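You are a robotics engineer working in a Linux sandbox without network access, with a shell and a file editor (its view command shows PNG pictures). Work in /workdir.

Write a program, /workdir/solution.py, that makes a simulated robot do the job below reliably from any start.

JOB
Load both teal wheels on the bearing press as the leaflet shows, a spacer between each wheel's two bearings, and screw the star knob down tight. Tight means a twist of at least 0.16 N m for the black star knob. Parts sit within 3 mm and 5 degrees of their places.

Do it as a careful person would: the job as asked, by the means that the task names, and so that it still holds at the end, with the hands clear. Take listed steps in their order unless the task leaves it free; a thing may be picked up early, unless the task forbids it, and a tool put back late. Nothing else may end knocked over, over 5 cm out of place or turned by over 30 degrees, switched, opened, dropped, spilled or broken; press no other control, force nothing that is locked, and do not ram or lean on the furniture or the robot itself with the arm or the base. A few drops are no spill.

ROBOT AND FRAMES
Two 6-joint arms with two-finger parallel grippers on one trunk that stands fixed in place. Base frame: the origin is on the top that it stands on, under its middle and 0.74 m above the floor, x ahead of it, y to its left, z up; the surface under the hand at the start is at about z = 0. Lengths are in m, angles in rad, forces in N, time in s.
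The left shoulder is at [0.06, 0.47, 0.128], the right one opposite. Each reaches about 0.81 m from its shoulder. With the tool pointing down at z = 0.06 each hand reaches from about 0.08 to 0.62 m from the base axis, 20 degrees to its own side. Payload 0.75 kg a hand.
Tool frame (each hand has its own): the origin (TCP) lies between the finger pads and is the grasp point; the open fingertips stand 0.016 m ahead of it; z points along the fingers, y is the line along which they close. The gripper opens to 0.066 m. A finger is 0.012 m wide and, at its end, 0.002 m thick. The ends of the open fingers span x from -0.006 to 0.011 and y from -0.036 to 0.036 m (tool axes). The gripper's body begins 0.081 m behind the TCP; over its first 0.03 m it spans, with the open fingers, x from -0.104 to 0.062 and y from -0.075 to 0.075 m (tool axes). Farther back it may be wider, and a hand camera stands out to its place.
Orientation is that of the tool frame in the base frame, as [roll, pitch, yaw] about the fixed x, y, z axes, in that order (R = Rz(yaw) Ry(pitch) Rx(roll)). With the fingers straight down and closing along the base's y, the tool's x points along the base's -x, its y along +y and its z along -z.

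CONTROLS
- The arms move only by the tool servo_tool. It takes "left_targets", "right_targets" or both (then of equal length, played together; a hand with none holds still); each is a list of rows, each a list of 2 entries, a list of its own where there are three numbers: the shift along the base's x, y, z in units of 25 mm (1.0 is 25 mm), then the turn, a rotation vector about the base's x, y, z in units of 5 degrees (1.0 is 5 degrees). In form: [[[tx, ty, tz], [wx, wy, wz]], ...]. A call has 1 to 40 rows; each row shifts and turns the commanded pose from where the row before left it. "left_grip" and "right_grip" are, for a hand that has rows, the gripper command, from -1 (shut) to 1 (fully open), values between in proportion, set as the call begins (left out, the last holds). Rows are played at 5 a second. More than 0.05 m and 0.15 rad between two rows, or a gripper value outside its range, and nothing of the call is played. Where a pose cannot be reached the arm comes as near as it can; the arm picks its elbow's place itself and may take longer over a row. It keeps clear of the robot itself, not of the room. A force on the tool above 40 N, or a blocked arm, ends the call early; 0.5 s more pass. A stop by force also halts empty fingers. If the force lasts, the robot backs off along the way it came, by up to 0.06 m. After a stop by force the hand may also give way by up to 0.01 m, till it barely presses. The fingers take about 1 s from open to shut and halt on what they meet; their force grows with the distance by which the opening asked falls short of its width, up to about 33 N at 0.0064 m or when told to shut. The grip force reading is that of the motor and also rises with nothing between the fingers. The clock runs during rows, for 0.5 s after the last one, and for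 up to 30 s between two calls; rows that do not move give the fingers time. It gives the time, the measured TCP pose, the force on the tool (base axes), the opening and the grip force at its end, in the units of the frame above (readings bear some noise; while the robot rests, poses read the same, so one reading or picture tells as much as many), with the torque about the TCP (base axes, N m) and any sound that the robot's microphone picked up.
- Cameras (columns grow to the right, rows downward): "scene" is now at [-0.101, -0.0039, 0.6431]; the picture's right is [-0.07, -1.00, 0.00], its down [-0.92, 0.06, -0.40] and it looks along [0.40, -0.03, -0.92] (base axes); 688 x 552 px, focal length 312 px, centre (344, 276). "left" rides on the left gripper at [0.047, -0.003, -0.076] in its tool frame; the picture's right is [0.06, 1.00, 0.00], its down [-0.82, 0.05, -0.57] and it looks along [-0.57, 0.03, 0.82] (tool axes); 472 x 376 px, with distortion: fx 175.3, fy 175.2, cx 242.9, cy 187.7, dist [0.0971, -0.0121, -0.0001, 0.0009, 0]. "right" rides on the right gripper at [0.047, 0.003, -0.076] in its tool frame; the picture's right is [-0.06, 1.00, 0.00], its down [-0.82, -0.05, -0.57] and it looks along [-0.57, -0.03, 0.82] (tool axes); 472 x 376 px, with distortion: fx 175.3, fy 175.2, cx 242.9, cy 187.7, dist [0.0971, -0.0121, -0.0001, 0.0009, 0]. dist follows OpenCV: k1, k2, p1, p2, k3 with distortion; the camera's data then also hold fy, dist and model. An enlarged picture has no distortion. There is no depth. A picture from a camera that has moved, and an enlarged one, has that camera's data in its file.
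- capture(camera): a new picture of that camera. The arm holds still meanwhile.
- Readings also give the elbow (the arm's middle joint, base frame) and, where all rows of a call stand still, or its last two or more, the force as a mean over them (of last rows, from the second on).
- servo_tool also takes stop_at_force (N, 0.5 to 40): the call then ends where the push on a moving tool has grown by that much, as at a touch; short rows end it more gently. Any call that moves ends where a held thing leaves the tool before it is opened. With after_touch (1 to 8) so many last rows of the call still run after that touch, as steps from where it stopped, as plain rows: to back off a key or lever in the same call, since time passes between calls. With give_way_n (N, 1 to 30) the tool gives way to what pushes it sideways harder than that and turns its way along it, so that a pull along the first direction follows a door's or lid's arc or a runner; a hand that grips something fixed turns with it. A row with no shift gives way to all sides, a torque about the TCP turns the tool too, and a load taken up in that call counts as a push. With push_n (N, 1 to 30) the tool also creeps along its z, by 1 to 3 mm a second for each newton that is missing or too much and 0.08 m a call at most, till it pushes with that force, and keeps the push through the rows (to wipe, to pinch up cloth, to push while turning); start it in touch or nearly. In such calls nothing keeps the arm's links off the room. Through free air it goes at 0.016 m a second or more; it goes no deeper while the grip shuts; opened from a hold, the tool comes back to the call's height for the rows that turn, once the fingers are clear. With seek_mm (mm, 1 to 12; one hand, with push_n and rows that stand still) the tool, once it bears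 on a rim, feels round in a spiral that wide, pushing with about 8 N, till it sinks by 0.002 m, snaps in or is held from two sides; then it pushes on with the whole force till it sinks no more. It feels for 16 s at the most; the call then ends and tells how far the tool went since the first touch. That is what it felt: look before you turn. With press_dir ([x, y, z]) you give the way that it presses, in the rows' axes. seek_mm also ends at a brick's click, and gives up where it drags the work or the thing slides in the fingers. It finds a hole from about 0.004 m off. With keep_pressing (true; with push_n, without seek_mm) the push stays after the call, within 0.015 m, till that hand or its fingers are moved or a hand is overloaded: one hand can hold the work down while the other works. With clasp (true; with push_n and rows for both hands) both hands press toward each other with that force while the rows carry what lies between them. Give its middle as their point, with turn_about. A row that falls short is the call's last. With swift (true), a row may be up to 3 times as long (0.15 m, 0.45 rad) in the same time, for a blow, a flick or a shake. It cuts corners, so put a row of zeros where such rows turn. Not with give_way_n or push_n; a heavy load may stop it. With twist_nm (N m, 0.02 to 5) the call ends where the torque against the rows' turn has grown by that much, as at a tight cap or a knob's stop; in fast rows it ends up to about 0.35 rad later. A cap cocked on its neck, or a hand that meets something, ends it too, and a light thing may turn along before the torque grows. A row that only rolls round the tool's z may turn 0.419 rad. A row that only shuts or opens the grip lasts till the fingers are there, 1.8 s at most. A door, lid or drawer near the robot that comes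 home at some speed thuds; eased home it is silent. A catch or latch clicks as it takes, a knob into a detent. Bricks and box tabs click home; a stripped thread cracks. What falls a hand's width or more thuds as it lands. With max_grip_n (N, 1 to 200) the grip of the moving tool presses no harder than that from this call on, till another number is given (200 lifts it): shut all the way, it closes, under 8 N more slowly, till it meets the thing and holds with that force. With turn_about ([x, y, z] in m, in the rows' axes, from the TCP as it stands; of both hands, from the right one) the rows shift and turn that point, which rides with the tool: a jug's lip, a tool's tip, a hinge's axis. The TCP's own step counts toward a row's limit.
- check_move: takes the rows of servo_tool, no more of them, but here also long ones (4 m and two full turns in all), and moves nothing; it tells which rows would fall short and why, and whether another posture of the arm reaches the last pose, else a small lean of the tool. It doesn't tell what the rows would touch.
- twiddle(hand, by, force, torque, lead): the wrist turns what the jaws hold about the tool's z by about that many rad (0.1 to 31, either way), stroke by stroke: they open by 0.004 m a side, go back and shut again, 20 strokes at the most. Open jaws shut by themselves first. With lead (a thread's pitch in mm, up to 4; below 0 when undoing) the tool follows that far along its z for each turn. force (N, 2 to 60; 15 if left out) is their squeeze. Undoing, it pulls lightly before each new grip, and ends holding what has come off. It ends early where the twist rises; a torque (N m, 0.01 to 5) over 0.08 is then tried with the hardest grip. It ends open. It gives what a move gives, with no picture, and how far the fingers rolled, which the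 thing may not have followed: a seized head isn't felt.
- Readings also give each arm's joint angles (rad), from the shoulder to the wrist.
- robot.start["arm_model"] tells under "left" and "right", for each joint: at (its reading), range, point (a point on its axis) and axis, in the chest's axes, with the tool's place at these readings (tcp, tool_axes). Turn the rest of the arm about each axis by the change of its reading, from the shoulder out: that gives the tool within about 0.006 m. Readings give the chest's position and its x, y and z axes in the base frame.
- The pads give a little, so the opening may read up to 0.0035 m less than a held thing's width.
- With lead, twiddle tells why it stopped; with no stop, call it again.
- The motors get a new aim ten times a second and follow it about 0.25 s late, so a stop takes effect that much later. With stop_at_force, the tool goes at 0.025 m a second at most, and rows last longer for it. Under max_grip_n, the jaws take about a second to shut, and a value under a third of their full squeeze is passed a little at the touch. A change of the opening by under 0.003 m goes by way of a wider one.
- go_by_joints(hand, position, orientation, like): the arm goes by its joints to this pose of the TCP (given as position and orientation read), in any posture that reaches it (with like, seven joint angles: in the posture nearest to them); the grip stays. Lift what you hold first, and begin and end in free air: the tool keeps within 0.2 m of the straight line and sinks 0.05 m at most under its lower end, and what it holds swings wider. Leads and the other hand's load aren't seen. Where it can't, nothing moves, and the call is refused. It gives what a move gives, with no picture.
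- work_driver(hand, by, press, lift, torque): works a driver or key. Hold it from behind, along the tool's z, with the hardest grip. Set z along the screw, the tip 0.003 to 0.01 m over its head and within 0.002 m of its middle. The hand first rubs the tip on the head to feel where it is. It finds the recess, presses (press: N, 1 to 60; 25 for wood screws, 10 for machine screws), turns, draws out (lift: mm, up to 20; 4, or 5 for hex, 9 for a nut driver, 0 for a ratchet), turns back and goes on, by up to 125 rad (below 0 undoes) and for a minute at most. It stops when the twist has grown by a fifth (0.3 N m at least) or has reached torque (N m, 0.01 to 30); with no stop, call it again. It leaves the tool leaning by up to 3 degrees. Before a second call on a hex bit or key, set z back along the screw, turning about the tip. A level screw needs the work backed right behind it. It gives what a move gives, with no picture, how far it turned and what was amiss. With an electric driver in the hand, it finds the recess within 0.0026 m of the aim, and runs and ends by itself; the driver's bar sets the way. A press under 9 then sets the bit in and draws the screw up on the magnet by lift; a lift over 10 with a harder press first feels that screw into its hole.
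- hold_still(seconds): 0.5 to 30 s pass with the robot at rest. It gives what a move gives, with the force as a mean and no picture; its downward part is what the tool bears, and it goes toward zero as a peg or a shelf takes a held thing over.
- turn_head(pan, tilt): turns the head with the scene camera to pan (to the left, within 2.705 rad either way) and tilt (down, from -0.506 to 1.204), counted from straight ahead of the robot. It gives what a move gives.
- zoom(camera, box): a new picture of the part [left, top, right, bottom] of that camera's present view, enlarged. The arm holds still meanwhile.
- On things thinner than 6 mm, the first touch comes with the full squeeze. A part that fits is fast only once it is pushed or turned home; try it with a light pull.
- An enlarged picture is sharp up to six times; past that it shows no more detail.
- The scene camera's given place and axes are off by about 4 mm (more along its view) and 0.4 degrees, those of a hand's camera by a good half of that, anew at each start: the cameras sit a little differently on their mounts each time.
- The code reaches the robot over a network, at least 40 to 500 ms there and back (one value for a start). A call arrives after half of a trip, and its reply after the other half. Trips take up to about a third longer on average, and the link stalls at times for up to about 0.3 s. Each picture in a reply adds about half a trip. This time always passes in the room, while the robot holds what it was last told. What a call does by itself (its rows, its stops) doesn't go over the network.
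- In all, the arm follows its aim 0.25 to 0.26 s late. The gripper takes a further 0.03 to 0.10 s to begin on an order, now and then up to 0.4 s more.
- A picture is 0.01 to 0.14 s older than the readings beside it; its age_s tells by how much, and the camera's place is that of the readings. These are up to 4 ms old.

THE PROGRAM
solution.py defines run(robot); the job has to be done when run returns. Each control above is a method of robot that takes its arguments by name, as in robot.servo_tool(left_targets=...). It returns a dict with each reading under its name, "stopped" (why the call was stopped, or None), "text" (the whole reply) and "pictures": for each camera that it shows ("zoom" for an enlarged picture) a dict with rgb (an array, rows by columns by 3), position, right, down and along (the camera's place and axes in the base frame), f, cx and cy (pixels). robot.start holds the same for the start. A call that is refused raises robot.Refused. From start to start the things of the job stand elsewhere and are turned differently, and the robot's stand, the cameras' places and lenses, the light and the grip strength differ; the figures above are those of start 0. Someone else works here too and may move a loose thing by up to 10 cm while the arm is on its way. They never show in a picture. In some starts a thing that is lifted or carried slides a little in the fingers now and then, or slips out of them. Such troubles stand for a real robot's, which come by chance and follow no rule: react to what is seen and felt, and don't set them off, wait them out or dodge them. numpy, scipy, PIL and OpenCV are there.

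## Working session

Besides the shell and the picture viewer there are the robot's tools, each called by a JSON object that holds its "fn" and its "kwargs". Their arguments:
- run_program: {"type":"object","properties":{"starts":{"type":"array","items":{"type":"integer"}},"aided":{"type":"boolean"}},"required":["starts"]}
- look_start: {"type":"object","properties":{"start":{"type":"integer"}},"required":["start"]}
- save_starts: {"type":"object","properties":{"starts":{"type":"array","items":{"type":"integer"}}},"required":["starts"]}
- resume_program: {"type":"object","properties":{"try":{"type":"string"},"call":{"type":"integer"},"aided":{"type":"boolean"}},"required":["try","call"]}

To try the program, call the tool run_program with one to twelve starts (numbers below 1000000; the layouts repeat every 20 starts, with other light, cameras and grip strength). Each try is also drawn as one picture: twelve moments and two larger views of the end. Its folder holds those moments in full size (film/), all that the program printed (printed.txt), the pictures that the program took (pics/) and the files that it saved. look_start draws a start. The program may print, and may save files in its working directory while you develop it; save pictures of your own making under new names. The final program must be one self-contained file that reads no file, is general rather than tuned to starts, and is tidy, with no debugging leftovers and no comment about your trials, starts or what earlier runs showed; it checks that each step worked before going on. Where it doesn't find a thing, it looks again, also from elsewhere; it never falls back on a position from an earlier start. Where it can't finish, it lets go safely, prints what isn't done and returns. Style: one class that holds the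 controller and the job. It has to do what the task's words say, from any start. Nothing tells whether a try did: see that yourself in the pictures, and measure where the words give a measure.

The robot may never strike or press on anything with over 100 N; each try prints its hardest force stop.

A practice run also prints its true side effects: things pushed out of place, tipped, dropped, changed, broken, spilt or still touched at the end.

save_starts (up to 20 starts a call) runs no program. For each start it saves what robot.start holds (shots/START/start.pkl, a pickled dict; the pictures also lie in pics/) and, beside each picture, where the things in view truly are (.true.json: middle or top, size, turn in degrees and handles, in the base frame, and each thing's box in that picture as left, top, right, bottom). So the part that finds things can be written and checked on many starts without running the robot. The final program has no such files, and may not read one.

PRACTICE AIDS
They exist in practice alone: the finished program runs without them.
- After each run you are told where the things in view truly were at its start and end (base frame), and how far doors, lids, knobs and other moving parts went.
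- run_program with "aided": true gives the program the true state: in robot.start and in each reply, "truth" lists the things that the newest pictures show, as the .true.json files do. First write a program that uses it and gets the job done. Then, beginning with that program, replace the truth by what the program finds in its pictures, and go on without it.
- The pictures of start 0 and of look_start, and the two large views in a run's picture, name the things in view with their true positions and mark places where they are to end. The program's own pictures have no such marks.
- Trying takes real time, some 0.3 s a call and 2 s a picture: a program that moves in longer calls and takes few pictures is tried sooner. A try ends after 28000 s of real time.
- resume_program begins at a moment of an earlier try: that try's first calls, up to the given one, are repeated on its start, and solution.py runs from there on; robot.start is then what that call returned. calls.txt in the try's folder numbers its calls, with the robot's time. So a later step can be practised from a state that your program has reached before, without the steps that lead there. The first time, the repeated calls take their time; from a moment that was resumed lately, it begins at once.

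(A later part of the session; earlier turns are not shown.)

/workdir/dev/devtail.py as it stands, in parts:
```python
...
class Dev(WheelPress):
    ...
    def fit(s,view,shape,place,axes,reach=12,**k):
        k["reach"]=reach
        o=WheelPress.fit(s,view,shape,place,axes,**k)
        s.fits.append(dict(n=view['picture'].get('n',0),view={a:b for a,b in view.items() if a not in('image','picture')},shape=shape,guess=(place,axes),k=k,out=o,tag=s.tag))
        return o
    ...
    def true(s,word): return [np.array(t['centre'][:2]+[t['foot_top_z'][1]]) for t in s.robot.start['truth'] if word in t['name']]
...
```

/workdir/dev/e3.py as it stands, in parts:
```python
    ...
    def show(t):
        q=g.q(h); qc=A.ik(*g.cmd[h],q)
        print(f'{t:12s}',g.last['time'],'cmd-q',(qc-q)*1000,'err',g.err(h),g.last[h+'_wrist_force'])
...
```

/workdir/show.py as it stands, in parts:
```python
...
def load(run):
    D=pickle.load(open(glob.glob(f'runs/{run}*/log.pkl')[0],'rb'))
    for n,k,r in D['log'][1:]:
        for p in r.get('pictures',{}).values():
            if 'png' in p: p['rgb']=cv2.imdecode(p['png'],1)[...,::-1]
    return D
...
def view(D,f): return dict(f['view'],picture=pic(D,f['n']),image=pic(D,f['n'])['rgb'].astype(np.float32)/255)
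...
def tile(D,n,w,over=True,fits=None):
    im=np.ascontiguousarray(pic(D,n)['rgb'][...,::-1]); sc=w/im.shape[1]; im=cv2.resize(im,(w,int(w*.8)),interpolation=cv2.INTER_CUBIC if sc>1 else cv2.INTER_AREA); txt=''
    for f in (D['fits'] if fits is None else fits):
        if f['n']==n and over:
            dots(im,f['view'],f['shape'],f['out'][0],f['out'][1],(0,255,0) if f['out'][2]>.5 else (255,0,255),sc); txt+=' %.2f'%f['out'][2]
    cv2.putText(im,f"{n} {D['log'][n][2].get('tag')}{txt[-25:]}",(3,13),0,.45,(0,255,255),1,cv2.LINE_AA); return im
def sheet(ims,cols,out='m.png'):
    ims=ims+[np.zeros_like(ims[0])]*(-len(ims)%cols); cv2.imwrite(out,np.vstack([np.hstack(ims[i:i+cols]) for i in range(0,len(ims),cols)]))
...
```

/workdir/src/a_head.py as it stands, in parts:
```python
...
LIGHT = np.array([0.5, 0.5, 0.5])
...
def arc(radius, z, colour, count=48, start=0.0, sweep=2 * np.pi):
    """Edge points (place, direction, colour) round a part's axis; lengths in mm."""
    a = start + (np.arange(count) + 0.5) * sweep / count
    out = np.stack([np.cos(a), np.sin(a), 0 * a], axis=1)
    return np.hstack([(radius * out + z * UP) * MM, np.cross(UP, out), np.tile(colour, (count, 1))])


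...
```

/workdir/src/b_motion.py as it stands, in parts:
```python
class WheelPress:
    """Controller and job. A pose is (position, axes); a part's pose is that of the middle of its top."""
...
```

```bash
cd /workdir && cat src/e_job.py dev/devtail.py dev/x5.py res.py p.sh
```

```text
    # ---------------------------------------------------------------- picking

    def choose(self, kind, lean):
        """The part of a kind that is easiest to take, the hand for it and its grasp; None if there is none."""
        choices = []
        for thing in self.things:
            for hand in HANDS if thing["kind"] == kind else ():
                grasp = self.plan_grasp(hand, thing, lean, self.obstacles(thing))
                if grasp and self.reaches_rod(hand, lean):
                    choices.append((grasp[0], hand, thing, grasp[1]))
        return min(choices, key=lambda choice: choice[0])[1:] if choices else None

    def reaches_rod(self, hand, lean):
        tip = self.press["place"] + ROD * UP
        axes = tool_axes(self.outward(hand, tip), lean)
        beyond = 0.012 * unit(flat(tip - self.shoulder(hand)))
        return self.posture(hand, np.r_[(tip + beyond)[:2], TRAVEL], axes) is not None

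    def sight_part(self, hand, thing, azimuth):
        """Looks at a part from above and a little aside; returns it as the hand sees it, and the eye's place."""
        kind, guess = thing["kind"], thing["place"]
        axes = tool_axes(azimuth, LEAN)
        self.travel(hand, guess - axes @ FINGERTIP + 0.06 * UP - 0.045 * heading(azimuth), axes, 4 * MM, gap=0.066)
        view = self.look(hand, guess, 0.03 + RADIUS[kind])
        for place, _ in sorted(self.search(view, kind, guess, 0.03)[:3], key=lambda hit: np.linalg.norm(hit[0] - guess)):
            place, axes, share = self.examine(view, kind, place)
            if share > 0.5:
                break
        else:
            raise RuntimeError(f"the {kind} isn't where it was")
        if kind == "spacer":
            place, axes = at_height(view["eye"], place, guess[2]), np.eye(3)
        elif kind in ("bearing", "wheel") and angle(axes[:, 2], UP) < 5 * DEG:
            righting, tcp = turn_onto(axes[:, 2], UP), view["tool"][0]
            self.level[hand] = self.kit_level[hand] = righting @ self.level[hand]
            place, axes, view = tcp + righting @ (place - tcp), np.eye(3), self.view_of(hand, view["picture"])
        if kind == "wheel":
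            axes = turn_onto(UP, axes[:, 2]) @ turn(UP * self.spoke_azimuth(view, place))
        return {"kind": kind, "place": place, "axes": axes}, view["eye"]

    def pick(self, hand, thing, azimuth, lean):
        """Takes a part up; returns its pose in the tool's axes."""
        kind = thing["kind"]
        self.level[hand] = self.kit_level[hand]
        seen, eye = self.sight_part(hand, thing, azimuth)
        grasp = self.plan_grasp(hand, seen, lean, self.obstacles(thing, seen["place"] - thing["place"]), azimuth)
        if grasp is None:
            raise RuntimeError(f"there is no way to take the {kind}")
        axes, place, point = grasp[2], seen["place"], self.grasp_point(kind, lean)
        hover = (DEPTH[kind] + 0.015 + RADIUS[kind] * np.linalg.norm(flat(seen["axes"][:, 2]))) * UP
        gap = WIDTH[kind] + (0.008 if kind == "wheel" else 0.012)
        if np.linalg.norm(turn_of(axes @ self.pose(hand)[1].T)) > 0.6:
            self.travel(hand, place - axes @ point + hover, axes)
        self.move(hand, place - axes @ point + hover, axes, 1 * MM, gap)
        for _ in range(3):
            view = self.look(hand, place, 0.8 * RADIUS[kind] + 0.01)
            if kind == "spacer":
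                place = (self.search(view, kind, place, 0.008) or [(place, 0)])[0][0]
            place, _, share = self.fit(view, kind, place, seen["axes"], reach=25, tilt=1, twist=3)
            if share < 0.4:
                raise RuntimeError(f"the {kind} isn't under the fingers")
            if kind == "spacer":
                place = at_height(view["eye"], place, crossing([(eye, seen["place"]), (view["eye"], place)])[2])
            way = place - self.pose(hand)[1] @ point - self.pose(hand)[0]
            if np.linalg.norm(flat(way)) < 1 * MM:
                break
            self.move(hand, self.pose(hand)[0] + way + hover, axes, 0.7 * MM)
        goal = self.pose(hand)[0][2] + way[2]
        self.glide(hand, way[2] * UP, 0.02, touch=8)
        if self.pose(hand)[0][2] > goal + 3.5 * MM:
            raise RuntimeError(f"the fingers didn't get down beside the {kind}")
        self.grip(hand, 0)
        if not -4 * MM < self.gap(hand) - WIDTH[kind] < 3 * MM:
            raise RuntimeError(f"the fingers didn't close on the {kind}")
        thing["kind"] = "peg"
        if not self.glide(hand, 0.05 * UP, 0.04):
            raise RuntimeError(f"the {kind} didn't come up")
        return self.sight_held(hand, kind, (point, self.pose(hand)[1].T @ seen["axes"]))[0]

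    def sight_held(self, hand, kind, hold):
        """Looks at the part in the fingers; returns its pose in the tool's axes, and the picture."""
        tcp, tool = self.pose(hand)
        view = self.look(hand, tcp + tool @ hold[0], 0.75 * RADIUS[kind] + 0.008)
        tcp, tool = view["tool"]
        guess = tcp + tool @ hold[0]
        place, axes, share = self.fit(view, kind, guess, tool @ hold[1], reach=25, tilt=1 if kind == "spacer" else 4, twist=5)
        if share < 0.4:
            raise RuntimeError(f"the {kind} isn't in the fingers as it should be")
        if kind == "spacer":
            place = at_height(view["eye"], place, guess[2])
        return (tool.T @ (place - tcp), tool.T @ axes), view

    # ---------------------------------------------------------------- the rod

    def sight_rod(self, hand):
        """Learns from two sides where the bare rod stands for this hand, and how the hand truly leans there."""
        tip = self.press["place"] + ROD * UP
        azimuth = self.outward(hand, tip)
        axes, sights = tool_axes(azimuth, LEAN), []
        for side in (-1, 1):
            self.travel(hand, tip + 0.055 * UP + 0.045 * side * heading(azimuth), axes, 3 * MM, gap=0.066)
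            if side < 0 and not self.calibrate_camera(hand):
                print(f"The {hand} fingertips didn't show well; going on with the camera's given place.")
            view = self.look(hand, tip - 0.03 * UP, 0.05)
            hits = self.search(view, "collar", tip - ROD * UP, 0.04)
            if not hits:
                raise RuntimeError("the press isn't where it was")
            collar, _, share = self.fit(view, "collar", hits[0][0], np.eye(3), loose=(10, 10, 10), tilt=1)
            seen, clarity = self.find_tip(view, collar + ROD * UP, 0.015)
            if share < 0.5 or clarity < 0.3:
                raise RuntimeError("the rod isn't to be seen")
            tcp = view["tool"][0]
            sights.append((tcp, view["eye"] - tcp, collar - tcp, seen - tcp))
        righting = np.eye(3)
        for _ in range(3):
            collar, tip = (crossing([(sight[0] + righting @ sight[1], sight[0] + righting @ sight[end]) for sight in sights])
                           for end in (2, 3))
            righting = turn_onto(unit(tip - collar), UP) @ righting
        if abs(np.linalg.norm(tip - collar) - ROD) > 8 * MM:
            raise RuntimeError("the two looks at the rod don't agree")
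        self.level[hand] = self.kit_level[hand] = righting @ self.level[hand]
        self.rod[hand] = {"tip": tip, "level": self.level[hand]}

    def centre_over_rod(self, hand, kind, hold, azimuth, lean):
        """Brings the held part's bore just over the rod's tip; returns the part's pose in the tool's axes."""
        rod = self.rod[hand]
        self.level[hand] = rod["level"]
        axes = tool_axes(azimuth, lean)
        aside = (0.032 if kind == "wheel" else RADIUS[kind] + 0.016) * heading(azimuth)
        self.travel(hand, rod["tip"] - axes @ hold[0] + (HEIGHT[kind] + 0.022) * UP - aside, axes, 2 * MM)
        tip, clarity = self.find_tip(self.look(hand, rod["tip"], 0.02), rod["tip"], 0.011)
        if clarity < 0.3:
            raise RuntimeError("the rod's tip isn't where it was")
        # Pressing on the tip bends the arm outward, so the aim lies a little inward.
        over = (HEIGHT[kind] + 0.008) * UP - 0.4 * MM * unit(flat(tip - self.shoulder(hand)))
        place = tip + over - axes @ hold[0]
        for _ in range(4):
            self.move(hand, place, axes, 0.7 * MM)
            hold, view = self.sight_held(hand, kind, hold)
            tcp, tool = view["tool"]
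            part = tcp + tool @ hold[0]
            if kind == "wheel":
                view = self.look(hand, part, 0.015)
            if kind in BORE:
                seen, clarity = self.find_tip(view, tip, 2.5 * MM, (kind, (part, np.eye(3))))
                tip = seen if clarity > 0.3 else tip
            place = tip + over - tool @ hold[0]
            if np.linalg.norm(flat(tip + over - part)) < 0.8 * MM:
                break
        rod["tip"] = tip
        return hold

    def height(self, hand, hold, aimed=False):
        """How high the held part's top is over the collar, or would be if nothing were in its way."""
        tcp, tool = self.aimed_pose(hand) if aimed else self.pose(hand)
        return (tcp + tool @ hold[0] - self.rod[hand]["tip"])[2] + ROD

    def jiggle(self, hand):
        """Presses down lightly and circles a little, to free a part that has caught on an edge."""
        place, axes = self.aimed_pose(hand)
        circle = [2 * MM * heading(a) for a in np.arange(8) * np.pi / 4]
        self.follow(hand, [place - 5 * MM * UP + aside for aside in [0] + circle + [0]], axes)

    def thread(self, hand, kind, hold):
        """Leads the held part down the rod and lets go of it just over its place."""
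        hold = self.centre_over_rod(hand, kind, hold, self.outward(hand, self.rod[hand]["tip"]), LEAN)
        touching = ROD + HEIGHT[kind]
        self.glide(hand, (touching - 0.013 - self.height(hand, hold, aimed=True)) * UP, 0.012)
        self.say('entered', (touching - self.height(hand, hold)) * 1000)
        if self.height(hand, hold) > touching - 5 * MM:
            raise RuntimeError(f"the {kind} didn't go on the rod")
        into_pocket = kind == "bearing" and ORDER[self.loaded - 1] == "wheel"
        release = HOME[self.loaded] + (0.009 if into_pocket or not self.loaded else 0 if kind == "wheel" else 0.003)
        for attempt in range(3):
            if attempt:
                self.jiggle(hand)
            way = release - self.height(hand, hold, aimed=True)
            if way < -1 * MM:
                self.glide(hand, way * UP, 0.025, touch=10)
            if self.height(hand, hold) < release + 3.5 * MM:
                break
        self.say('release at', (self.height(hand, hold) - HOME[self.loaded]) * 1000, attempt)
        self.grip(hand, WIDTH[kind] + 0.008)
        self.rise(hand)

    def height_on_rod(self, hand, kind):
        """How far over its home the last part put on the rod lies; None if it doesn't show there."""
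        tip = self.rod[hand]["tip"]
        azimuth = self.outward(hand, tip)
        axes = tool_axes(azimuth, LEAN)
        self.move(hand, tip + 0.04 * UP - 0.06 * heading(azimuth), axes, 3 * MM, gap=0.066)
        home = tip + (HOME[self.loaded] - ROD) * UP
        view = self.look(hand, (home + tip) / 2, 0.8 * RADIUS[kind] + 0.02)
        tip, clarity = self.find_tip(view, tip, 0.008)
        if clarity < 0.3:
            raise RuntimeError("the rod's tip isn't where it was")
        home[:2] = tip[:2]
        fits = [self.fit(view, kind, home + rise * UP, np.eye(3), reach=10, loose=(2, 2, 6), tilt=2)
                for rise in (0, 0.007, 0.014)]
        place, _, share = max(fits, key=lambda found: found[2])
        self.say('on rod', kind, (place - home) * 1000, share, (crossing([(view["eye"], place), (tip, home)]) - home) * 1000)
        if kind == "spacer":
            place = crossing([(view["eye"], place), (tip, home)])
        return (place - home)[2] if share > 0.4 else None

import pickle, traceback
np.set_printoptions(precision=2, suppress=True, linewidth=200)
class Dev(WheelPress):
    def __init__(s,robot):
        s.log=[('start',{},robot.start)]; s.fits=[]; s.tag=None; s.truth={}
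        if 'RESUME' in globals():
            import base64,zlib
            start,snap,scene=pickle.loads(zlib.decompress(base64.b64decode(RESUME))); now=robot.start
            for p in list(start['pictures'].values())+[scene]: p['rgb']=np.zeros(p['shape'],np.uint8)
            robot.start=start; s.log=[('start',{},start)]; WheelPress.__init__(s,robot); s.state=now; s.scene=scene
            s.aim={h:s.joints(h) for h in HANDS}
            if snap: s.__dict__.update(pickle.loads(snap))
        else: WheelPress.__init__(s,robot)
    def call(s,name,**k):
        r=WheelPress.call(s,name,**k); r['tag']=s.tag; r['aim']=dict(s.aim); r['snap']=s.snap()
        if 'pictures' in r:
            for p in r['pictures'].values(): p['n']=len(s.log)
        s.log.append((name,k,r))
        if r.get('stopped'): print('  [%d] STOP'%(len(s.log)-1),name,r['stopped'][:70])
        return r
    def fit(s,view,shape,place,axes,reach=12,**k):
        k["reach"]=reach
        o=WheelPress.fit(s,view,shape,place,axes,**k)
        s.fits.append(dict(n=view['picture'].get('n',0),view={a:b for a,b in view.items() if a not in('image','picture')},shape=shape,guess=(place,axes),k=k,out=o,tag=s.tag))
        return o
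    def find_tip(s,view,guess,span,hole=None):
        o=WheelPress.find_tip(s,view,guess,span,hole)
        s.fits.append(dict(n=view['picture'].get('n',0),view={a:b for a,b in view.items() if a not in('image','picture')},shape=arc(3.1,0,ANY,16),guess=(guess,span,hole),k='tip',out=(o[0],np.eye(3),o[1]+.2),tag=s.tag))
        s.say('  tip',(o[0]-guess)[:2]*1000,'%.2f'%o[1],*(['off part',(o[0]-hole[1][0])*1000] if hole else []))
        return o
    def examine(s,view,kind,place):
        n=len(s.fits); o=WheelPress.examine(s,view,kind,place); del s.fits[n:-1]
        if view['tool'] is not None: s.say('  examine',kind,o[0]*1000,'tilt',o[1][:2,2]/DEG,'%.2f'%o[2])
        return o
    def snap(s): return pickle.dumps({k:v for k,v in s.__dict__.items() if k not in('robot','state','log','fits','tag','truth','scene','start')})
    def say(s,*a): print('[%d %.0fs]'%(len(s.log)-1,s.state['time']),*a)
    def true(s,word): return [np.array(t['centre'][:2]+[t['foot_top_z'][1]]) for t in s.robot.start['truth'] if word in t['name']]
    def save(s):
        for n,k,r in s.log[1:]:
            for p in r.get('pictures',{}).values():
                if 'rgb' in p: p['png']=cv2.imencode('.png',p.pop('rgb')[...,::-1])[1]
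        pickle.dump(dict(log=s.log,fits=s.fits,end=s.snap()),open('log.pkl','wb'))
def run(robot):
    g=Dev(robot)
    try: experiment(g)
    except Exception: print("FAIL"," <- ".join(f.name for f in traceback.extract_tb(__import__("sys").exc_info()[2])[::-1]),traceback.format_exc().splitlines()[-1])
    g.save()
    print(' \n'*1200)
def experiment(g):
    g.tag='survey'; g.survey()
    for h in HANDS:
        g.tag='rod'; g.sight_rod(h); g.say(h,'rod',g.rod[h]['tip']*1000,turn_of(g.level[h])/DEG); g.park(h)
    for kind in ORDER:
        lean=0 if kind=='knob' else LEAN
        h,t,az=g.choose(kind,lean); g.say('---',kind,h,t['place'])
        for o in HANDS:
            if o!=h: g.park(o)
        g.tag='pick%d'%g.loaded; hold=g.pick(h,t,az,lean); g.say('held',(hold[0]-g.grasp_point(kind,lean))*1000,(g.pose(h)[1]@hold[1])[:2,2]/DEG,g.gap(h)*1000)
        g.tag='put%d'%g.loaded
        if kind=='knob': break
        for i in range(4):
            try: g.thread(h,kind,hold); break
            except RuntimeError as e:
                g.say('TROUBLE',e)
                if i==3: raise
        g.tag='check%d'%g.loaded; g.height_on_rod(h,kind); g.loaded+=1
    out=g.rod[h]['tip']-g.shoulder(h)
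    g.hold=g.centre_over_rod(h,kind,hold,np.arctan2(out[1],out[0])-.4,0); g.hand=h
    g.say('ready')
import sys,pickle,glob,base64,zlib,os,copy
run,call,x=sys.argv[1],int(sys.argv[2]),sys.argv[3]
D=pickle.load(open(glob.glob(f'runs/{run}*/log.pkl')[0],'rb')); L=D['log']
start=copy.deepcopy(L[0][2]); start.pop('truth',None)
for p in start['pictures'].values(): p['shape']=p.pop('rgb').shape
# the snapshot taken with the following call holds the aim after this one
snap=L[min(call+1,len(L)-1)][2].get('snap') if call+1<len(L) else D.get('end')
blob=base64.b64encode(zlib.compress(pickle.dumps((start,snap,dict(start['pictures']['scene']))))).decode()
os.system(f'./build.sh {x}'); open('solution.py','a').write(f'\nRESUME={blob!r}\n')
#!/bin/bash
# p.sh run [grep pattern]
for d in runs/$1*; do echo "== $d"; grep -v '^ *$' $d/printed.txt | grep -E "${2:-.}"; done
```

View /workdir/start0/pics/000_scene.png

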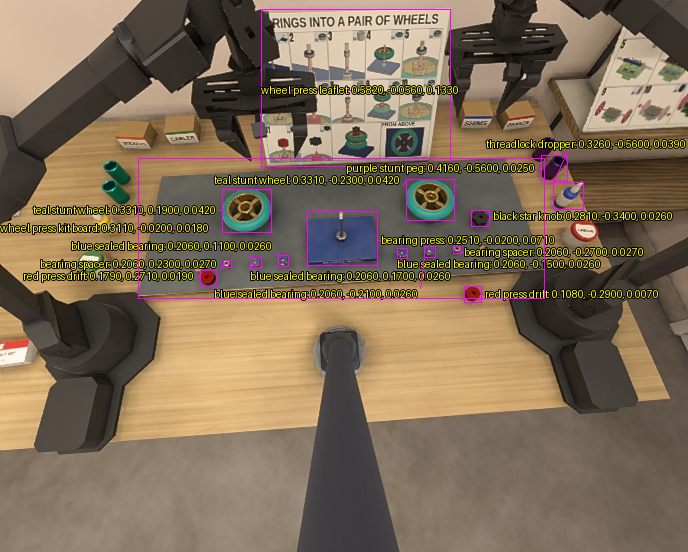

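```bash
cd /workdir && ls runs | tail -30; ls runs/020_start103 runs/020_start103/film; cat dev/x6.py dev/x7.py; cat show.py; cat t13.py; cat shots/0/pics/*scene*.true.json 2>/dev/null | head -c 3500; ls shots shots/0
```

```text
010_start20
011_start0
012_start0
013_start0
014_start0
015_start101
015_start102
015_start103
015_start104
015_start105
015_start106
015_start107
015_start108
015_start109
015_start110
016_start0
016_start101
016_start103
017_start0
018_start0
019_start0
020_start0
020_start103
021_start0
022_start0
023_start0
023_start104
023_start106
023_start109
024_start0
runs/020_start103:
calls.txt
film
film.png
log.pkl
pics
printed.txt
solution.py

runs/020_start103/film:
00_0s.png
01_28s.png
02_60s.png
03_88s.png
04_115s.png
05_144s.png
06_197s.png
07_251s.png
08_313s.png
09_394s.png
10_492s.png
11_576s.png
def jiggle(g,h,down,r):
    place,axes=g.aimed_pose(h); path=[g.aim[h]]
    pts=[-UP*down*.5,-UP*down]+[-UP*down+heading(a)*r*min(1,a/3+.3) for a in np.arange(12)*np.pi/4]+[-UP*down]*2
    for p in pts: path.append(g.posture(h,place+p,axes,path[-1]))
    g.play(h,path[1:])
def experiment(g):
    h='left'; R=Rotation.from_euler('xyz',[3.135,-0.445,-0.679]).as_matrix()
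    z0=g.pose(h)[0][2]; g.say('start',g.pose(h)[0]*1000)
    g.glide(h,UP*.035,.03)
    base=np.array([247.0,-3.4,150.6])*MM
    for mode in('jiggle','seek'):
        for d in [(1.5,0),(0,1.5),(-1.5,0),(0,-1.5),(2.5,0),(0,2.5),(-2.5,0),(0,-2.5)]:
            g.move(h,base+np.r_[d,0]*MM,R,.0007); p0=g.pose(h)[0]
            ran=g.glide(h,-UP*.022,.012,touch=10); p1=g.pose(h)[0]; s='%s off %s ran %s at %s'%(mode,(p0-base)[:2]*1000,ran,(p1-base)*1000)
            if p1[2]>.135:
                t0=g.state['time']
                if mode=='jiggle': jiggle(g,h,.009,.002)
                else:
                    r=g.call('servo_tool',left_targets=[[[0,0,0],[0,0,0]]]*5,push_n=6,seek_mm=4,press_dir=[0,0,-1]); g.aim[h]=g.joints(h); s+=' '+r['text'].splitlines()[-1][:150]
                s+=' -> %s %.0fs F%s'%((g.pose(h)[0]-base)*1000,g.state['time']-t0,g.state[h+'_wrist_force'])
            g.say(s)
            g.glide(h,UP*(base[2]+.02-g.pose(h)[0][2]),.03)
def experiment(g):
    for h in HANDS: g.park(h)
    for h,p in(('right',np.array([.100,-.285,.016])),('left',np.array([.108,0,.014]))):
        g.travel(h,np.r_[p[:2]+[.03,0],.19],tool_axes(g.outward(h,p),LEAN),gap=.041)
        for d in range(-150,181,30):
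            az=g.outward(h,p)+d*DEG; R=tool_axes(az,LEAN); tcp=p-R@g.grasp_point('drift',LEAN)
            J=g.posture(h,tcp,R); Ju=g.posture(h,np.r_[tcp[:2],.19],R)
            if J is None or Ju is None: print(h,d,None); continue
            path=g.sweep(h,g.aim[h],Ju)[0][::2][-30:]+[Ju,J]; rows=[]; a,A,_=g.forward(h,g.aim[h])
            for j in path:
                b,B,_=g.forward(h,j); rows.append([((b-a)/.025).tolist(),(turn_of(B@A.T)/5/DEG).tolist()]); a,A=b,B
            r=g.call('check_move',**{h+'_targets':rows})
            print(h,d,len(rows),J,{k:v for k,v in r.items() if k not in('snap','aim','tag','text','pictures') and not k.startswith(('left_','right_','chest','head'))},r['text'][-330:])
        g.park(h)
"""show.py run cols width sel...   sel: tag or call number or a-b"""
import sys
src=''.join(open(f).read() for f in sorted(__import__('glob').glob('src/[a-y]_*.py'))); exec(src)
import pickle,glob
def load(run):
    D=pickle.load(open(glob.glob(f'runs/{run}*/log.pkl')[0],'rb'))
    for n,k,r in D['log'][1:]:
        for p in r.get('pictures',{}).values():
            if 'png' in p: p['rgb']=cv2.imdecode(p['png'],1)[...,::-1]
    return D
def pic(D,n): return list(D['log'][n][2]['pictures'].values())[0]
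def view(D,f): return dict(f['view'],picture=pic(D,f['n']),image=pic(D,f['n'])['rgb'].astype(np.float32)/255)
def dots(im,v,shape,p,A,col,sc):
    E=WheelPress.outline(shape,A.T@(v['eye']-p)) if isinstance(shape,str) else shape
    for q in project(v,p+E[:,:3]@A.T): cv2.circle(im,tuple(np.round(((q+.5)*sc-.5)*16).astype(int)),14,col,-1,cv2.LINE_AA,4)
def tile(D,n,w,over=True,fits=None):
    im=np.ascontiguousarray(pic(D,n)['rgb'][...,::-1]); sc=w/im.shape[1]; im=cv2.resize(im,(w,int(w*.8)),interpolation=cv2.INTER_CUBIC if sc>1 else cv2.INTER_AREA); txt=''
    for f in (D['fits'] if fits is None else fits):
        if f['n']==n and over:
            dots(im,f['view'],f['shape'],f['out'][0],f['out'][1],(0,255,0) if f['out'][2]>.5 else (255,0,255),sc); txt+=' %.2f'%f['out'][2]
    cv2.putText(im,f"{n} {D['log'][n][2].get('tag')}{txt[-25:]}",(3,13),0,.45,(0,255,255),1,cv2.LINE_AA); return im
def sheet(ims,cols,out='m.png'):
    ims=ims+[np.zeros_like(ims[0])]*(-len(ims)%cols); cv2.imwrite(out,np.vstack([np.hstack(ims[i:i+cols]) for i in range(0,len(ims),cols)]))
def select(D,sel):
    N=[i for i,(n,k,r) in enumerate(D['log']) if i and r.get('pictures')]; out=[]
    for s in sel:
        if s[0].isdigit(): a=s.split('-'); out+=[i for i in N if int(a[0])<=i<=int(a[-1])]
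        else: out+=[i for i in N if s in str(D['log'][i][2].get('tag'))]
    return out
if __name__=='__main__':
    D=load(sys.argv[1]); sel=sys.argv[4:]; over='raw' not in sel
    sheet([tile(D,n,int(sys.argv[3]),over) for n in select(D,[s for s in sel if s!='raw'])],int(sys.argv[2]))
exec(open('/workdir/show.py').read().split('if __name__')[0])
np.set_printoptions(precision=1,suppress=True,linewidth=200)
D=load(sys.argv[1]); h=sys.argv[2]
for i in range(int(sys.argv[3]),int(sys.argv[4])+1):
    n,k,r=D['log'][i]
    if h+'_targets' in k:
        rows=np.array(k[h+'_targets']); print(i,len(rows),rows[:,0].sum(0)*25,np.array(r[h+'_position'])*1000,(np.array(r[h+'_joint angles'])[JOINTS]*1000).astype(int),r[h+'_wrist_force'],'%.1f'%(r[h+'_finger_gap']*1000),(r['stopped'] or '')[:22])
    elif n not in('zoom','servo_tool','capture'): print(i,n,k,r['text'][:700])
{"time_s": 0.0, "things": [{"name": "bearing press", "centre": [0.251, -0.02, 0.071], "size": [0.15, 0.11, 0.117], "yaw": -90.0, "tilt": 0, "foot_top_z": [0.012, 0.129], "box": [307, 211, 377, 265]}, {"name": "blue sealed bearing", "centre": [0.206, 0.11, 0.026], "size": [0.022, 0.022, 0.007], "yaw": -90.0, "tilt": 0, "foot_top_z": [0.022, 0.029], "box": [278, 255, 288, 266]}, {"name": "bearing spacer", "centre": [0.206, 0.23, 0.027], "size": [0.012, 0.013, 0.01], "yaw": -90.0, "tilt": 0, "foot_top_z": [0.022, 0.032], "box": [223, 260, 231, 267]}, {"name": "teal stunt wheel", "centre": [0.331, 0.19, 0.042], "size": [0.108, 0.108, 0.024], "yaw": -90.0, "tilt": 0, "foot_top_z": [0.03, 0.054], "box": [222, 189, 271, 232]}, {"name": "blue sealed bearing", "centre": [0.206, 0.17, 0.026], "size": [0.022, 0.022, 0.007], "yaw": -90.0, "tilt": 0, "foot_top_z": [0.022, 0.029], "box": [250, 257, 261, 267]}, {"name": "red press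 drift", "centre": [0.179, 0.271, 0.019], "size": [0.029, 0.029, 0.014], "yaw": -61.0, "tilt": 0, "foot_top_z": [0.012, 0.026], "box": [200, 270, 216, 286]}, {"name": "blue sealed bearing", "centre": [0.206, -0.15, 0.026], "size": [0.022, 0.022, 0.007], "yaw": -90.0, "tilt": 0, "foot_top_z": [0.022, 0.029], "box": [397, 248, 407, 258]}, {"name": "bearing spacer", "centre": [0.206, -0.27, 0.027], "size": [0.012, 0.013, 0.01], "yaw": -90.0, "tilt": 0, "foot_top_z": [0.022, 0.032], "box": [453, 246, 460, 253]}, {"name": "teal stunt wheel", "centre": [0.331, -0.23, 0.042], "size": [0.108, 0.108, 0.024], "yaw": -90.0, "tilt": 0, "foot_top_z": [0.03, 0.054], "box": [406, 179, 454, 220]}, {"name": "blue sealed bearing", "centre": [0.206, -0.21, 0.026], "size": [0.022, 0.022, 0.007], "yaw": -90.0, "tilt": 0, "foot_top_z": [0.022, 0.029], "box": [424, 246, 435, 257]}, {"name": "red press drift", "centre": [0.108, -0.29, 0.007], "size": [0.029, 0.029, 0.014], "yaw": 45.0, "tilt": 0, "foot_top_z": [0.0, 0.014], "box": [464, 286, 481, 302]}, {"name": "black star knob", "centre": [0.281, -0.34, 0.026], "size": [0.037, 0.035, 0.016], "yaw": -90.0, "tilt": 0, "foot_top_z": [0.018, 0.034], "box": [471, 210, 489, 226]}, {"name": "wheel press kit board", "centre": [0.311, -0.02, 0.018], "size": [0.88, 0.32, 0.035], "yaw": -90.0, "tilt": 0, "foot_top_z": [0.0, 0.035], "box": [138, 158, 544, 298]}, {"name": "wheel press leaflet", "centre": [0.582, -0.056, 0.133], "size": [0.42, 0.193, 0.265], "yaw": -91.0, "tilt": 0, "foot_top_z": [0.0, 0.265], "box": [261, 9, 450, 166]}, {"name": "threadlock dropper", "centre": [0.326, -0.56, 0.039], "size": [0.029, 0.029, 0.078], "yaw": 90.0, "tilt": 0, "foot_top_z": [0.0, 0.078], "box": [553, 182, 583, 209]}, {"name": "purple stunt peg", "centre": [0.416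, -0.56, 0.025], "size": [0.035, 0.035, 0.05], "yaw": 90.0, "tilt": 0, "foot_top_z": [0.0, 0.05], "box": [541, 155, 567, 180]}]}shots:
0
1
10
11
12
13
14
15
16
17
18
19
2
3
4
5
6
7
8
9

shots/0:
pics
start.pkl
```

```bash
cd /workdir && ls runs | head -30; ls pics | head -30; ls runs/001*/pics | head -30; cat dev/e1.py; ./p.sh 020_start103 | tail -40
```

```text
001_start0
003_start0
004_start0
005_start0
006_start0
006_start20
006_start40
007_start0
008_start0
008_start20
009_start0
009_start20
010_start0
010_start20
011_start0
012_start0
013_start0
014_start0
015_start101
015_start102
015_start103
015_start104
015_start105
015_start106
015_start107
015_start108
015_start109
015_start110
016_start0
016_start101
000_left.json
000_left.png
000_right.json
000_right.png
000_scene.json
000_scene.png
003_scene.json
003_scene.png
005_zoom.json
005_zoom.png
006_zoom.json
006_zoom.png
007_zoom.json
007_zoom.png
008_zoom.json
008_zoom.png
009_zoom.json
009_zoom.png
010_zoom.json
010_zoom.png
011_zoom.json
011_zoom.png
012_zoom.json
012_zoom.png
def run(robot):
    g=Rig(robot); h='left'
    np.set_printoptions(precision=2)
    def show(t): print(t,g.last['time'],g.err(h),g.last[h+'_wrist_force'],g.last[h+'_joint angles'])
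    p=np.array([0.25,0.05,0.18])
    g.move(h,p,DOWN); show('arr')
    for i in range(5):
        g.call('hold_still',seconds=1.0); show('hold')
    for i in range(3):
        g.move(h,p); show('zero')
    for ax in range(3):
        for sg in (1,-1):
            for i in range(6):
                p=p+np.eye(3)[ax]*0.001*sg
                g.move(h,p); show(f'{ax} {sg}')
    for ax in range(3):
        for sg in (1,-1):
            p=p+np.eye(3)[ax]*0.03*sg
            g.move(h,p,n=3); show(f'big {ax} {sg}')
            g.call('hold_still',seconds=2.0); show('hold')
    g.save()
[166 325s]   tip [ 0.  -0.1] 0.78
[170 333s]   tip [0.2 0.2] 0.63 off part [  0.49  -0.17 -21.3 ]
[172 339s] release at 3.50056794271069
[176 346s]   tip [-0.4 -0.5] 0.75
[176 346s] on rod drift [-2.09  1.41  5.05] 0.6442307692307693 [-0.14 -0.15 -3.41]
[176 346s] --- bearing right [ 0.21 -0.15  0.03]
[180 358s]   examine bearing [ 199.17 -149.7    27.86] tilt [0.06 0.9 ] 1.00
[193 379s] held [-0.18 -0.04 -0.27] [-1.62 -1.62] 20.7
[197 386s]   tip [1.3 3.5] 0.76
[199 389s]   tip [ 0.  -0.7] 0.37 off part [  0.24   0.47 -13.32]
[201 394s] release at 3.894140764858847
[205 401s]   tip [-0.5  0.8] 0.77
[205 401s] on rod bearing [-0.72 -0.99  1.46] 0.7976190476190477 [ 0.07 -0.08 -2.25]
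[205 401s] --- spacer left [0.21 0.23 0.03]
[209 412s]   examine spacer [194.55 221.21  40.57] tilt [-0.75  1.15] 0.81
[220 431s] held [-0.02 -0.07 -0.01] [-0. -0.] 11.299999999999999
[224 438s]   tip [-0.1 -0.2] 0.79
[229 449s]   tip [0.1 0.2] 0.51 off part [  0.62   0.54 -18.61]
[234 458s]   tip [0.  0.4] 0.50 off part [  0.04  -0.34 -16.3 ]
[236 464s] release at 2.8054321637285202
[240 470s]   tip [-0.5 -1. ] 0.76
[240 470s] on rod spacer [-2.17  1.98  6.4 ] 0.625 [ 0.    0.   -2.38]
[240 470s] --- wheel left [0.33 0.19 0.05]
[243 477s]   examine wheel [327.71 180.64  55.52] tilt [-1.31 -0.1 ] 1.00
[254 496s] held [-1.43  0.06  0.55] [ 0.62 -1.59] 30.900000000000002
[259 506s]   tip [ 0.4 -0.5] 0.54
[264 513s]   tip [-0.4  0.3] 0.76 off part [ -0.17   0.84 -30.2 ]
[268 519s]   tip [0.1 0. ] 0.77 off part [  0.78   0.63 -33.12]
[271 522s]   tip [0.3 0.1] 0.80 off part [  0.38   0.66 -30.38]
[273 528s] release at 2.2677349986629096
[278 536s]   tip [-0.9 -0.8] 0.49
[278 536s] on rod wheel [-0.59  0.71 -0.49] 0.9479166666666666 [ 0.04  0.04 -3.12]
[278 536s] --- bearing left [0.21 0.11 0.03]
[281 542s]   examine bearing [192.19 100.53  34.56] tilt [1.67 0.46] 1.00
[287 551s] held [ 0.17  0.1  -0.56] [-1.44  1.25] 20.6
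[291 558s]   tip [-0.5 -0.5] 0.72
[295 566s]   tip [-0.1  0.4] 0.52 off part [  0.64   0.52 -15.09]
[299 573s]   tip [ 0.2 -0.1] 0.63 off part [  0.31   0.2  -15.45]
  [300] STOP servo_tool stopped in row 9 (left hand): the force on the tool changed by as much
FAIL thread <- experiment <- run RuntimeError: the bearing didn't go on the rod
```

```bash
cd /workdir && ls runs/001*/pics runs/003*/pics | head -60; python3 - <<'E'
import cv2,glob,numpy as np
fs=sorted(glob.glob('/workdir/runs/001_start0/pics/*zoom.png'))
print(len(fs))
ims=[cv2.resize(cv2.imread(f),(516,414)) for f in fs[:9]]
while len(ims)%3: ims.append(np.zeros_like(ims[0]))
cv2.imwrite('m.png',np.vstack([np.hstack(ims[i:i+3]) for i in range(0,len(ims),3)]))
E
```

```text
runs/001_start0/pics:
000_left.json
000_left.png
000_right.json
000_right.png
000_scene.json
000_scene.png
003_scene.json
003_scene.png
005_zoom.json
005_zoom.png
006_zoom.json
006_zoom.png
007_zoom.json
007_zoom.png
008_zoom.json
008_zoom.png
009_zoom.json
009_zoom.png
010_zoom.json
010_zoom.png
011_zoom.json
011_zoom.png
012_zoom.json
012_zoom.png

runs/003_start0/pics:
000_left.json
000_left.png
000_right.json
000_right.png
000_scene.json
000_scene.png
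8
```

View /workdir/m.png

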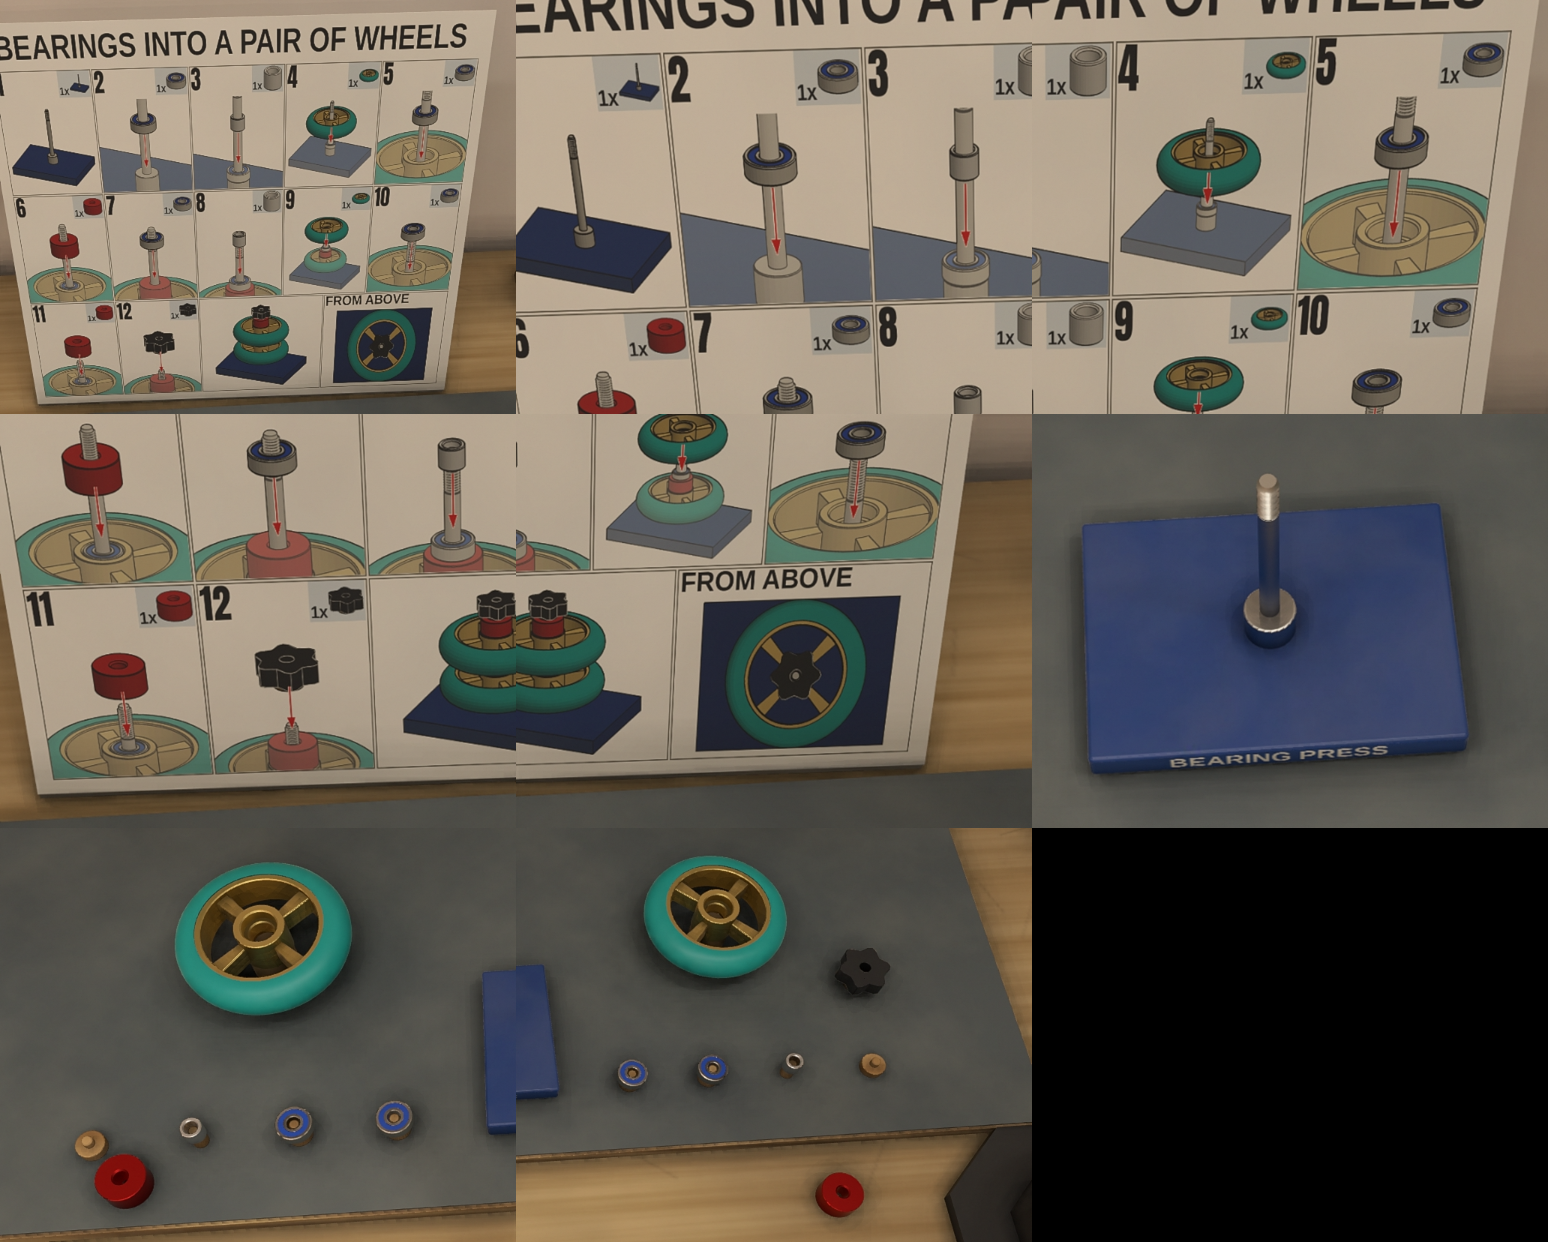

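```bash
cd /workdir && cat > t15.py <<'E'
exec(open('/workdir/show.py').read().split('if __name__')[0])
np.set_printoptions(precision=1,suppress=True,linewidth=200)
import os,json
for s in range(20):
    T=json.load(open(glob.glob(f'shots/{s}/pics/*scene*.true.json')[0]))['things']
    print(s,' | '.join('%s %s t%d'%(t['name'].split()[-1][:2],(np.array(t['centre'])*1000).astype(int),t['tilt']) for t in T if t['name'].split()[-1] in('press','drift','knob')), sorted(t['foot_top_z'][1] for t in T if t['name'].split()[-1] in('spacer','bearing','wheel')))
for d in sorted(glob.glob('runs/0[12]*/log.pkl'))[-22:]:
    D=pickle.load(open(d,'rb')); out=[]
    for f in D['fits']:
        if isinstance(f['shape'],str) and f['shape']=='spacer' and 'pick' in str(f['tag']) and f['k']!='tip' and f['out'][2]>.5 and f['out'][0][2]<.06:
            e=f['view']['eye'][2]; out.append('%.0f/%.0f(%.1f)'%(f['out'][0][2]*1000,e*1000,f['out'][2]))
    if out: print(d[5:17],out)
E
python3 t15.py
```

```text
0 pr [251 -20  71] t0 | dr [179 271  19] t0 | dr [ 108 -290    7] t0 | kn [ 281 -340   26] t0 [0.029, 0.029, 0.029, 0.029, 0.032, 0.032, 0.054, 0.054]
1 pr [237  -8  71] t0 | dr [135 233   7] t0 | dr [ 130 -175    7] t0 | kn [ 281 -340   26] t0 [0.029, 0.029, 0.029, 0.029, 0.032, 0.032, 0.054, 0.054]
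2 pr [317  37  71] t0 | dr [160 267   7] t0 | dr [ 277 -362   19] t0 | kn [ 331 -290   26] t0 [0.029, 0.029, 0.029, 0.029, 0.032, 0.032, 0.054, 0.054]
3 pr [251 -20  71] t0 | dr [135 233   7] t0 | dr [ 139 -305   13] t29 | kn [ 281 -340   26] t0 [0.029, 0.029, 0.029, 0.029, 0.032, 0.032, 0.054, 0.054]
4 pr [251 -20  71] t0 | dr [343 300  19] t0 | dr [ 122 -329    7] t0 | kn [ 297 -348   23] t25 [0.029, 0.029, 0.029, 0.029, 0.032, 0.032, 0.054, 0.054]
5 pr [251 -20  71] t0 | dr [108  -1   7] t0 | dr [ 198 -413   19] t0 | kn [ 281 -340   26] t0 [0.029, 0.029, 0.029, 0.029, 0.032, 0.054, 0.054]
6 pr [237 -16  71] t0 | dr [282 359  19] t0 | dr [131   0  15] t46 | kn [ 261 -337   26] t0 [0.029, 0.029, 0.029, 0.029, 0.032, 0.032, 0.054, 0.054]
7 pr [297 -13  71] t0 | dr [198 147  19] t0 | dr [ 334 -418   19] t0 | kn [ 315 -350   26] t0 [0.029, 0.029, 0.029, 0.029, 0.032, 0.032, 0.054, 0.054]
8 pr [246  12  71] t0 | dr [222 368  19] t0 | dr [ 183 -347   19] t0 | kn [ 273 -308   26] t0 [0.029, 0.029, 0.029, 0.029, 0.032, 0.032, 0.054, 0.054]
9 pr [276   4  71] t0 | dr [405  87  19] t0 | dr [ 189 -244   15] t46 | kn [ 327 -320   26] t0 [0.029, 0.029, 0.029, 0.029, 0.032, 0.032, 0.054, 0.054]
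10 pr [301  30  71] t0 | dr [165 247   7] t0 | dr [160 -54   7] t0 | kn [ 331 -290   26] t0 [0.029, 0.029, 0.029, 0.029, 0.032, 0.032, 0.054, 0.054]
11 pr [290  14  71] t0 | dr [403  82  19] t0 | dr [ 201 -330   19] t0 | kn [ 315 -325   22] t15 [0.029, 0.029, 0.029, 0.029, 0.032, 0.032, 0.054, 0.054]
12 pr [243   4  71] t0 | dr [127 183   7] t0 | dr [ 150 -142   19] t0 | kn [ 271 -316   26] t0 [0.029, 0.029, 0.029, 0.029, 0.032, 0.054, 0.054]
13 pr [251 -20  71] t0 | dr [371 102  19] t0 | dr [ 128 -148    7] t0 | kn [ 281 -340   26] t0 [0.029, 0.029, 0.029, 0.029, 0.032, 0.032, 0.054, 0.054]
14 pr [237   4  71] t0 | dr [275 116  19] t0 | dr [ 129 -241   15] t40 | kn [ 284 -326   22] t14 [0.029, 0.029, 0.029, 0.029, 0.032, 0.032, 0.054, 0.054]
15 pr [239  15  71] t0 | dr [266 324  19] t0 | dr [ 332 -106   19] t0 | kn [ 265 -305   26] t0 [0.029, 0.029, 0.029, 0.029, 0.032, 0.032, 0.054, 0.054]
16 pr [251  30  71] t0 | dr [424 104  19] t0 | dr [117 -72   7] t0 | kn [ 281 -290   26] t0 [0.029, 0.029, 0.029, 0.029, 0.032, 0.032, 0.054, 0.054]
17 pr [297  11  71] t0 | dr [410  76  19] t0 | dr [382 -43  19] t0 | kn [ 342 -324   22] t20 [0.029, 0.029, 0.029, 0.029, 0.032, 0.032, 0.054, 0.054]
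18 pr [242 -11  71] t0 | dr [275 306  19] t0 | dr [150 -63  19] t0 | kn [ 269 -312   22] t14 [0.029, 0.029, 0.029, 0.029, 0.032, 0.032, 0.054, 0.054]
19 pr [290  28  71] t0 | dr [228 433  19] t0 | dr [ 243 -351   19] t0 | kn [ 321 -292   26] t0 [0.029, 0.029, 0.029, 0.029, 0.032, 0.032, 0.054, 0.054]
018_start0/l ['38/194(0.7)', '36/148(0.6)', '36/154(0.6)']
020_start0/l ['38/194(0.8)', '36/147(0.6)', '36/153(0.6)']
020_start103 ['34/197(0.6)', '30/150(0.6)', '30/147(0.6)', '41/195(0.8)', '42/154(0.7)']
023_start0/l ['38/195(0.8)', '36/147(0.6)', '36/153(0.6)']
023_start104 ['37/196(0.7)', '35/148(0.6)', '35/155(0.5)']
023_start106 ['34/196(0.7)', '31/150(0.6)', '34/144(0.6)']
023_start109 ['41/198(0.8)', '40/150(0.6)', '38/161(0.5)']
```

```bash
cd /workdir && cat > t16.py <<'E'
exec(open('/workdir/show.py').read().split('if __name__')[0])
np.set_printoptions(precision=1,suppress=True,linewidth=200)
g=WheelPress.__new__(WheelPress); ims=[]
for run in ['018_start0','020_start103','023_start104','023_start106','023_start109']:
    D=load(run); end=pickle.loads(D['end']); seen=set(); F=[]
    for f in D['fits']:
        if isinstance(f['shape'],str) and f['shape'] in('spacer','bearing') and f['k']!='tip' and f['out'][2]>.35 and f['n'] not in seen and str(f['tag'])[:3] in('pic','put') and f['view']['tool'] is not None:
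            seen.add(f['n']); F.append(f)
    print(run,{h:round(end['rod'][h]['tip'][2]*1000-129,1) for h in end['rod']})
    for f in F:
        v=view(D,f); h=D['log'][f['n']][1]['camera']; p,A,sh=f['out']
        if f['shape']=='bearing':
            if p[2]<.045: print('   bearing',h,'%.1f'%(p[2]*1000-29),end=';')
            continue
        s='\n  %d %s d=%.0f'%(f['n'],h,np.linalg.norm(p-v['eye'])*1000)
        for E in (np.vstack([arc(6.15,-.15,LIGHT),arc(4.45,-.25,-LIGHT,32)]),arc(6.15,-.15,LIGHT),arc(4.45,-.25,-LIGHT,32),np.vstack([arc(6.3,-.15,LIGHT,36),arc(4.6,-.25,-LIGHT,48)])):
            q,B,sh=g.fit(v,E,p,np.eye(3),reach=10,tilt=.5,loose=(5,5,15)); s+='  %.1f (%.2f)'%(q[2]*1000-32 if q[2]<.06 else np.linalg.norm(q-v['eye'])*1000,sh)
        print(s,end='')
        if len(ims)<18 and f['n']%2: ims.append(tile(D,f['n'],260,False))
    print()
sheet(ims,6)
E
python3 t16.py
```

```text
Traceback (most recent call last):
  File "/workdir/t16.py", line 5, in <module>
    D=load(run); end=pickle.loads(D['end']); seen=set(); F=[]
                                  ~^^^^^^^
KeyError: 'end'
```

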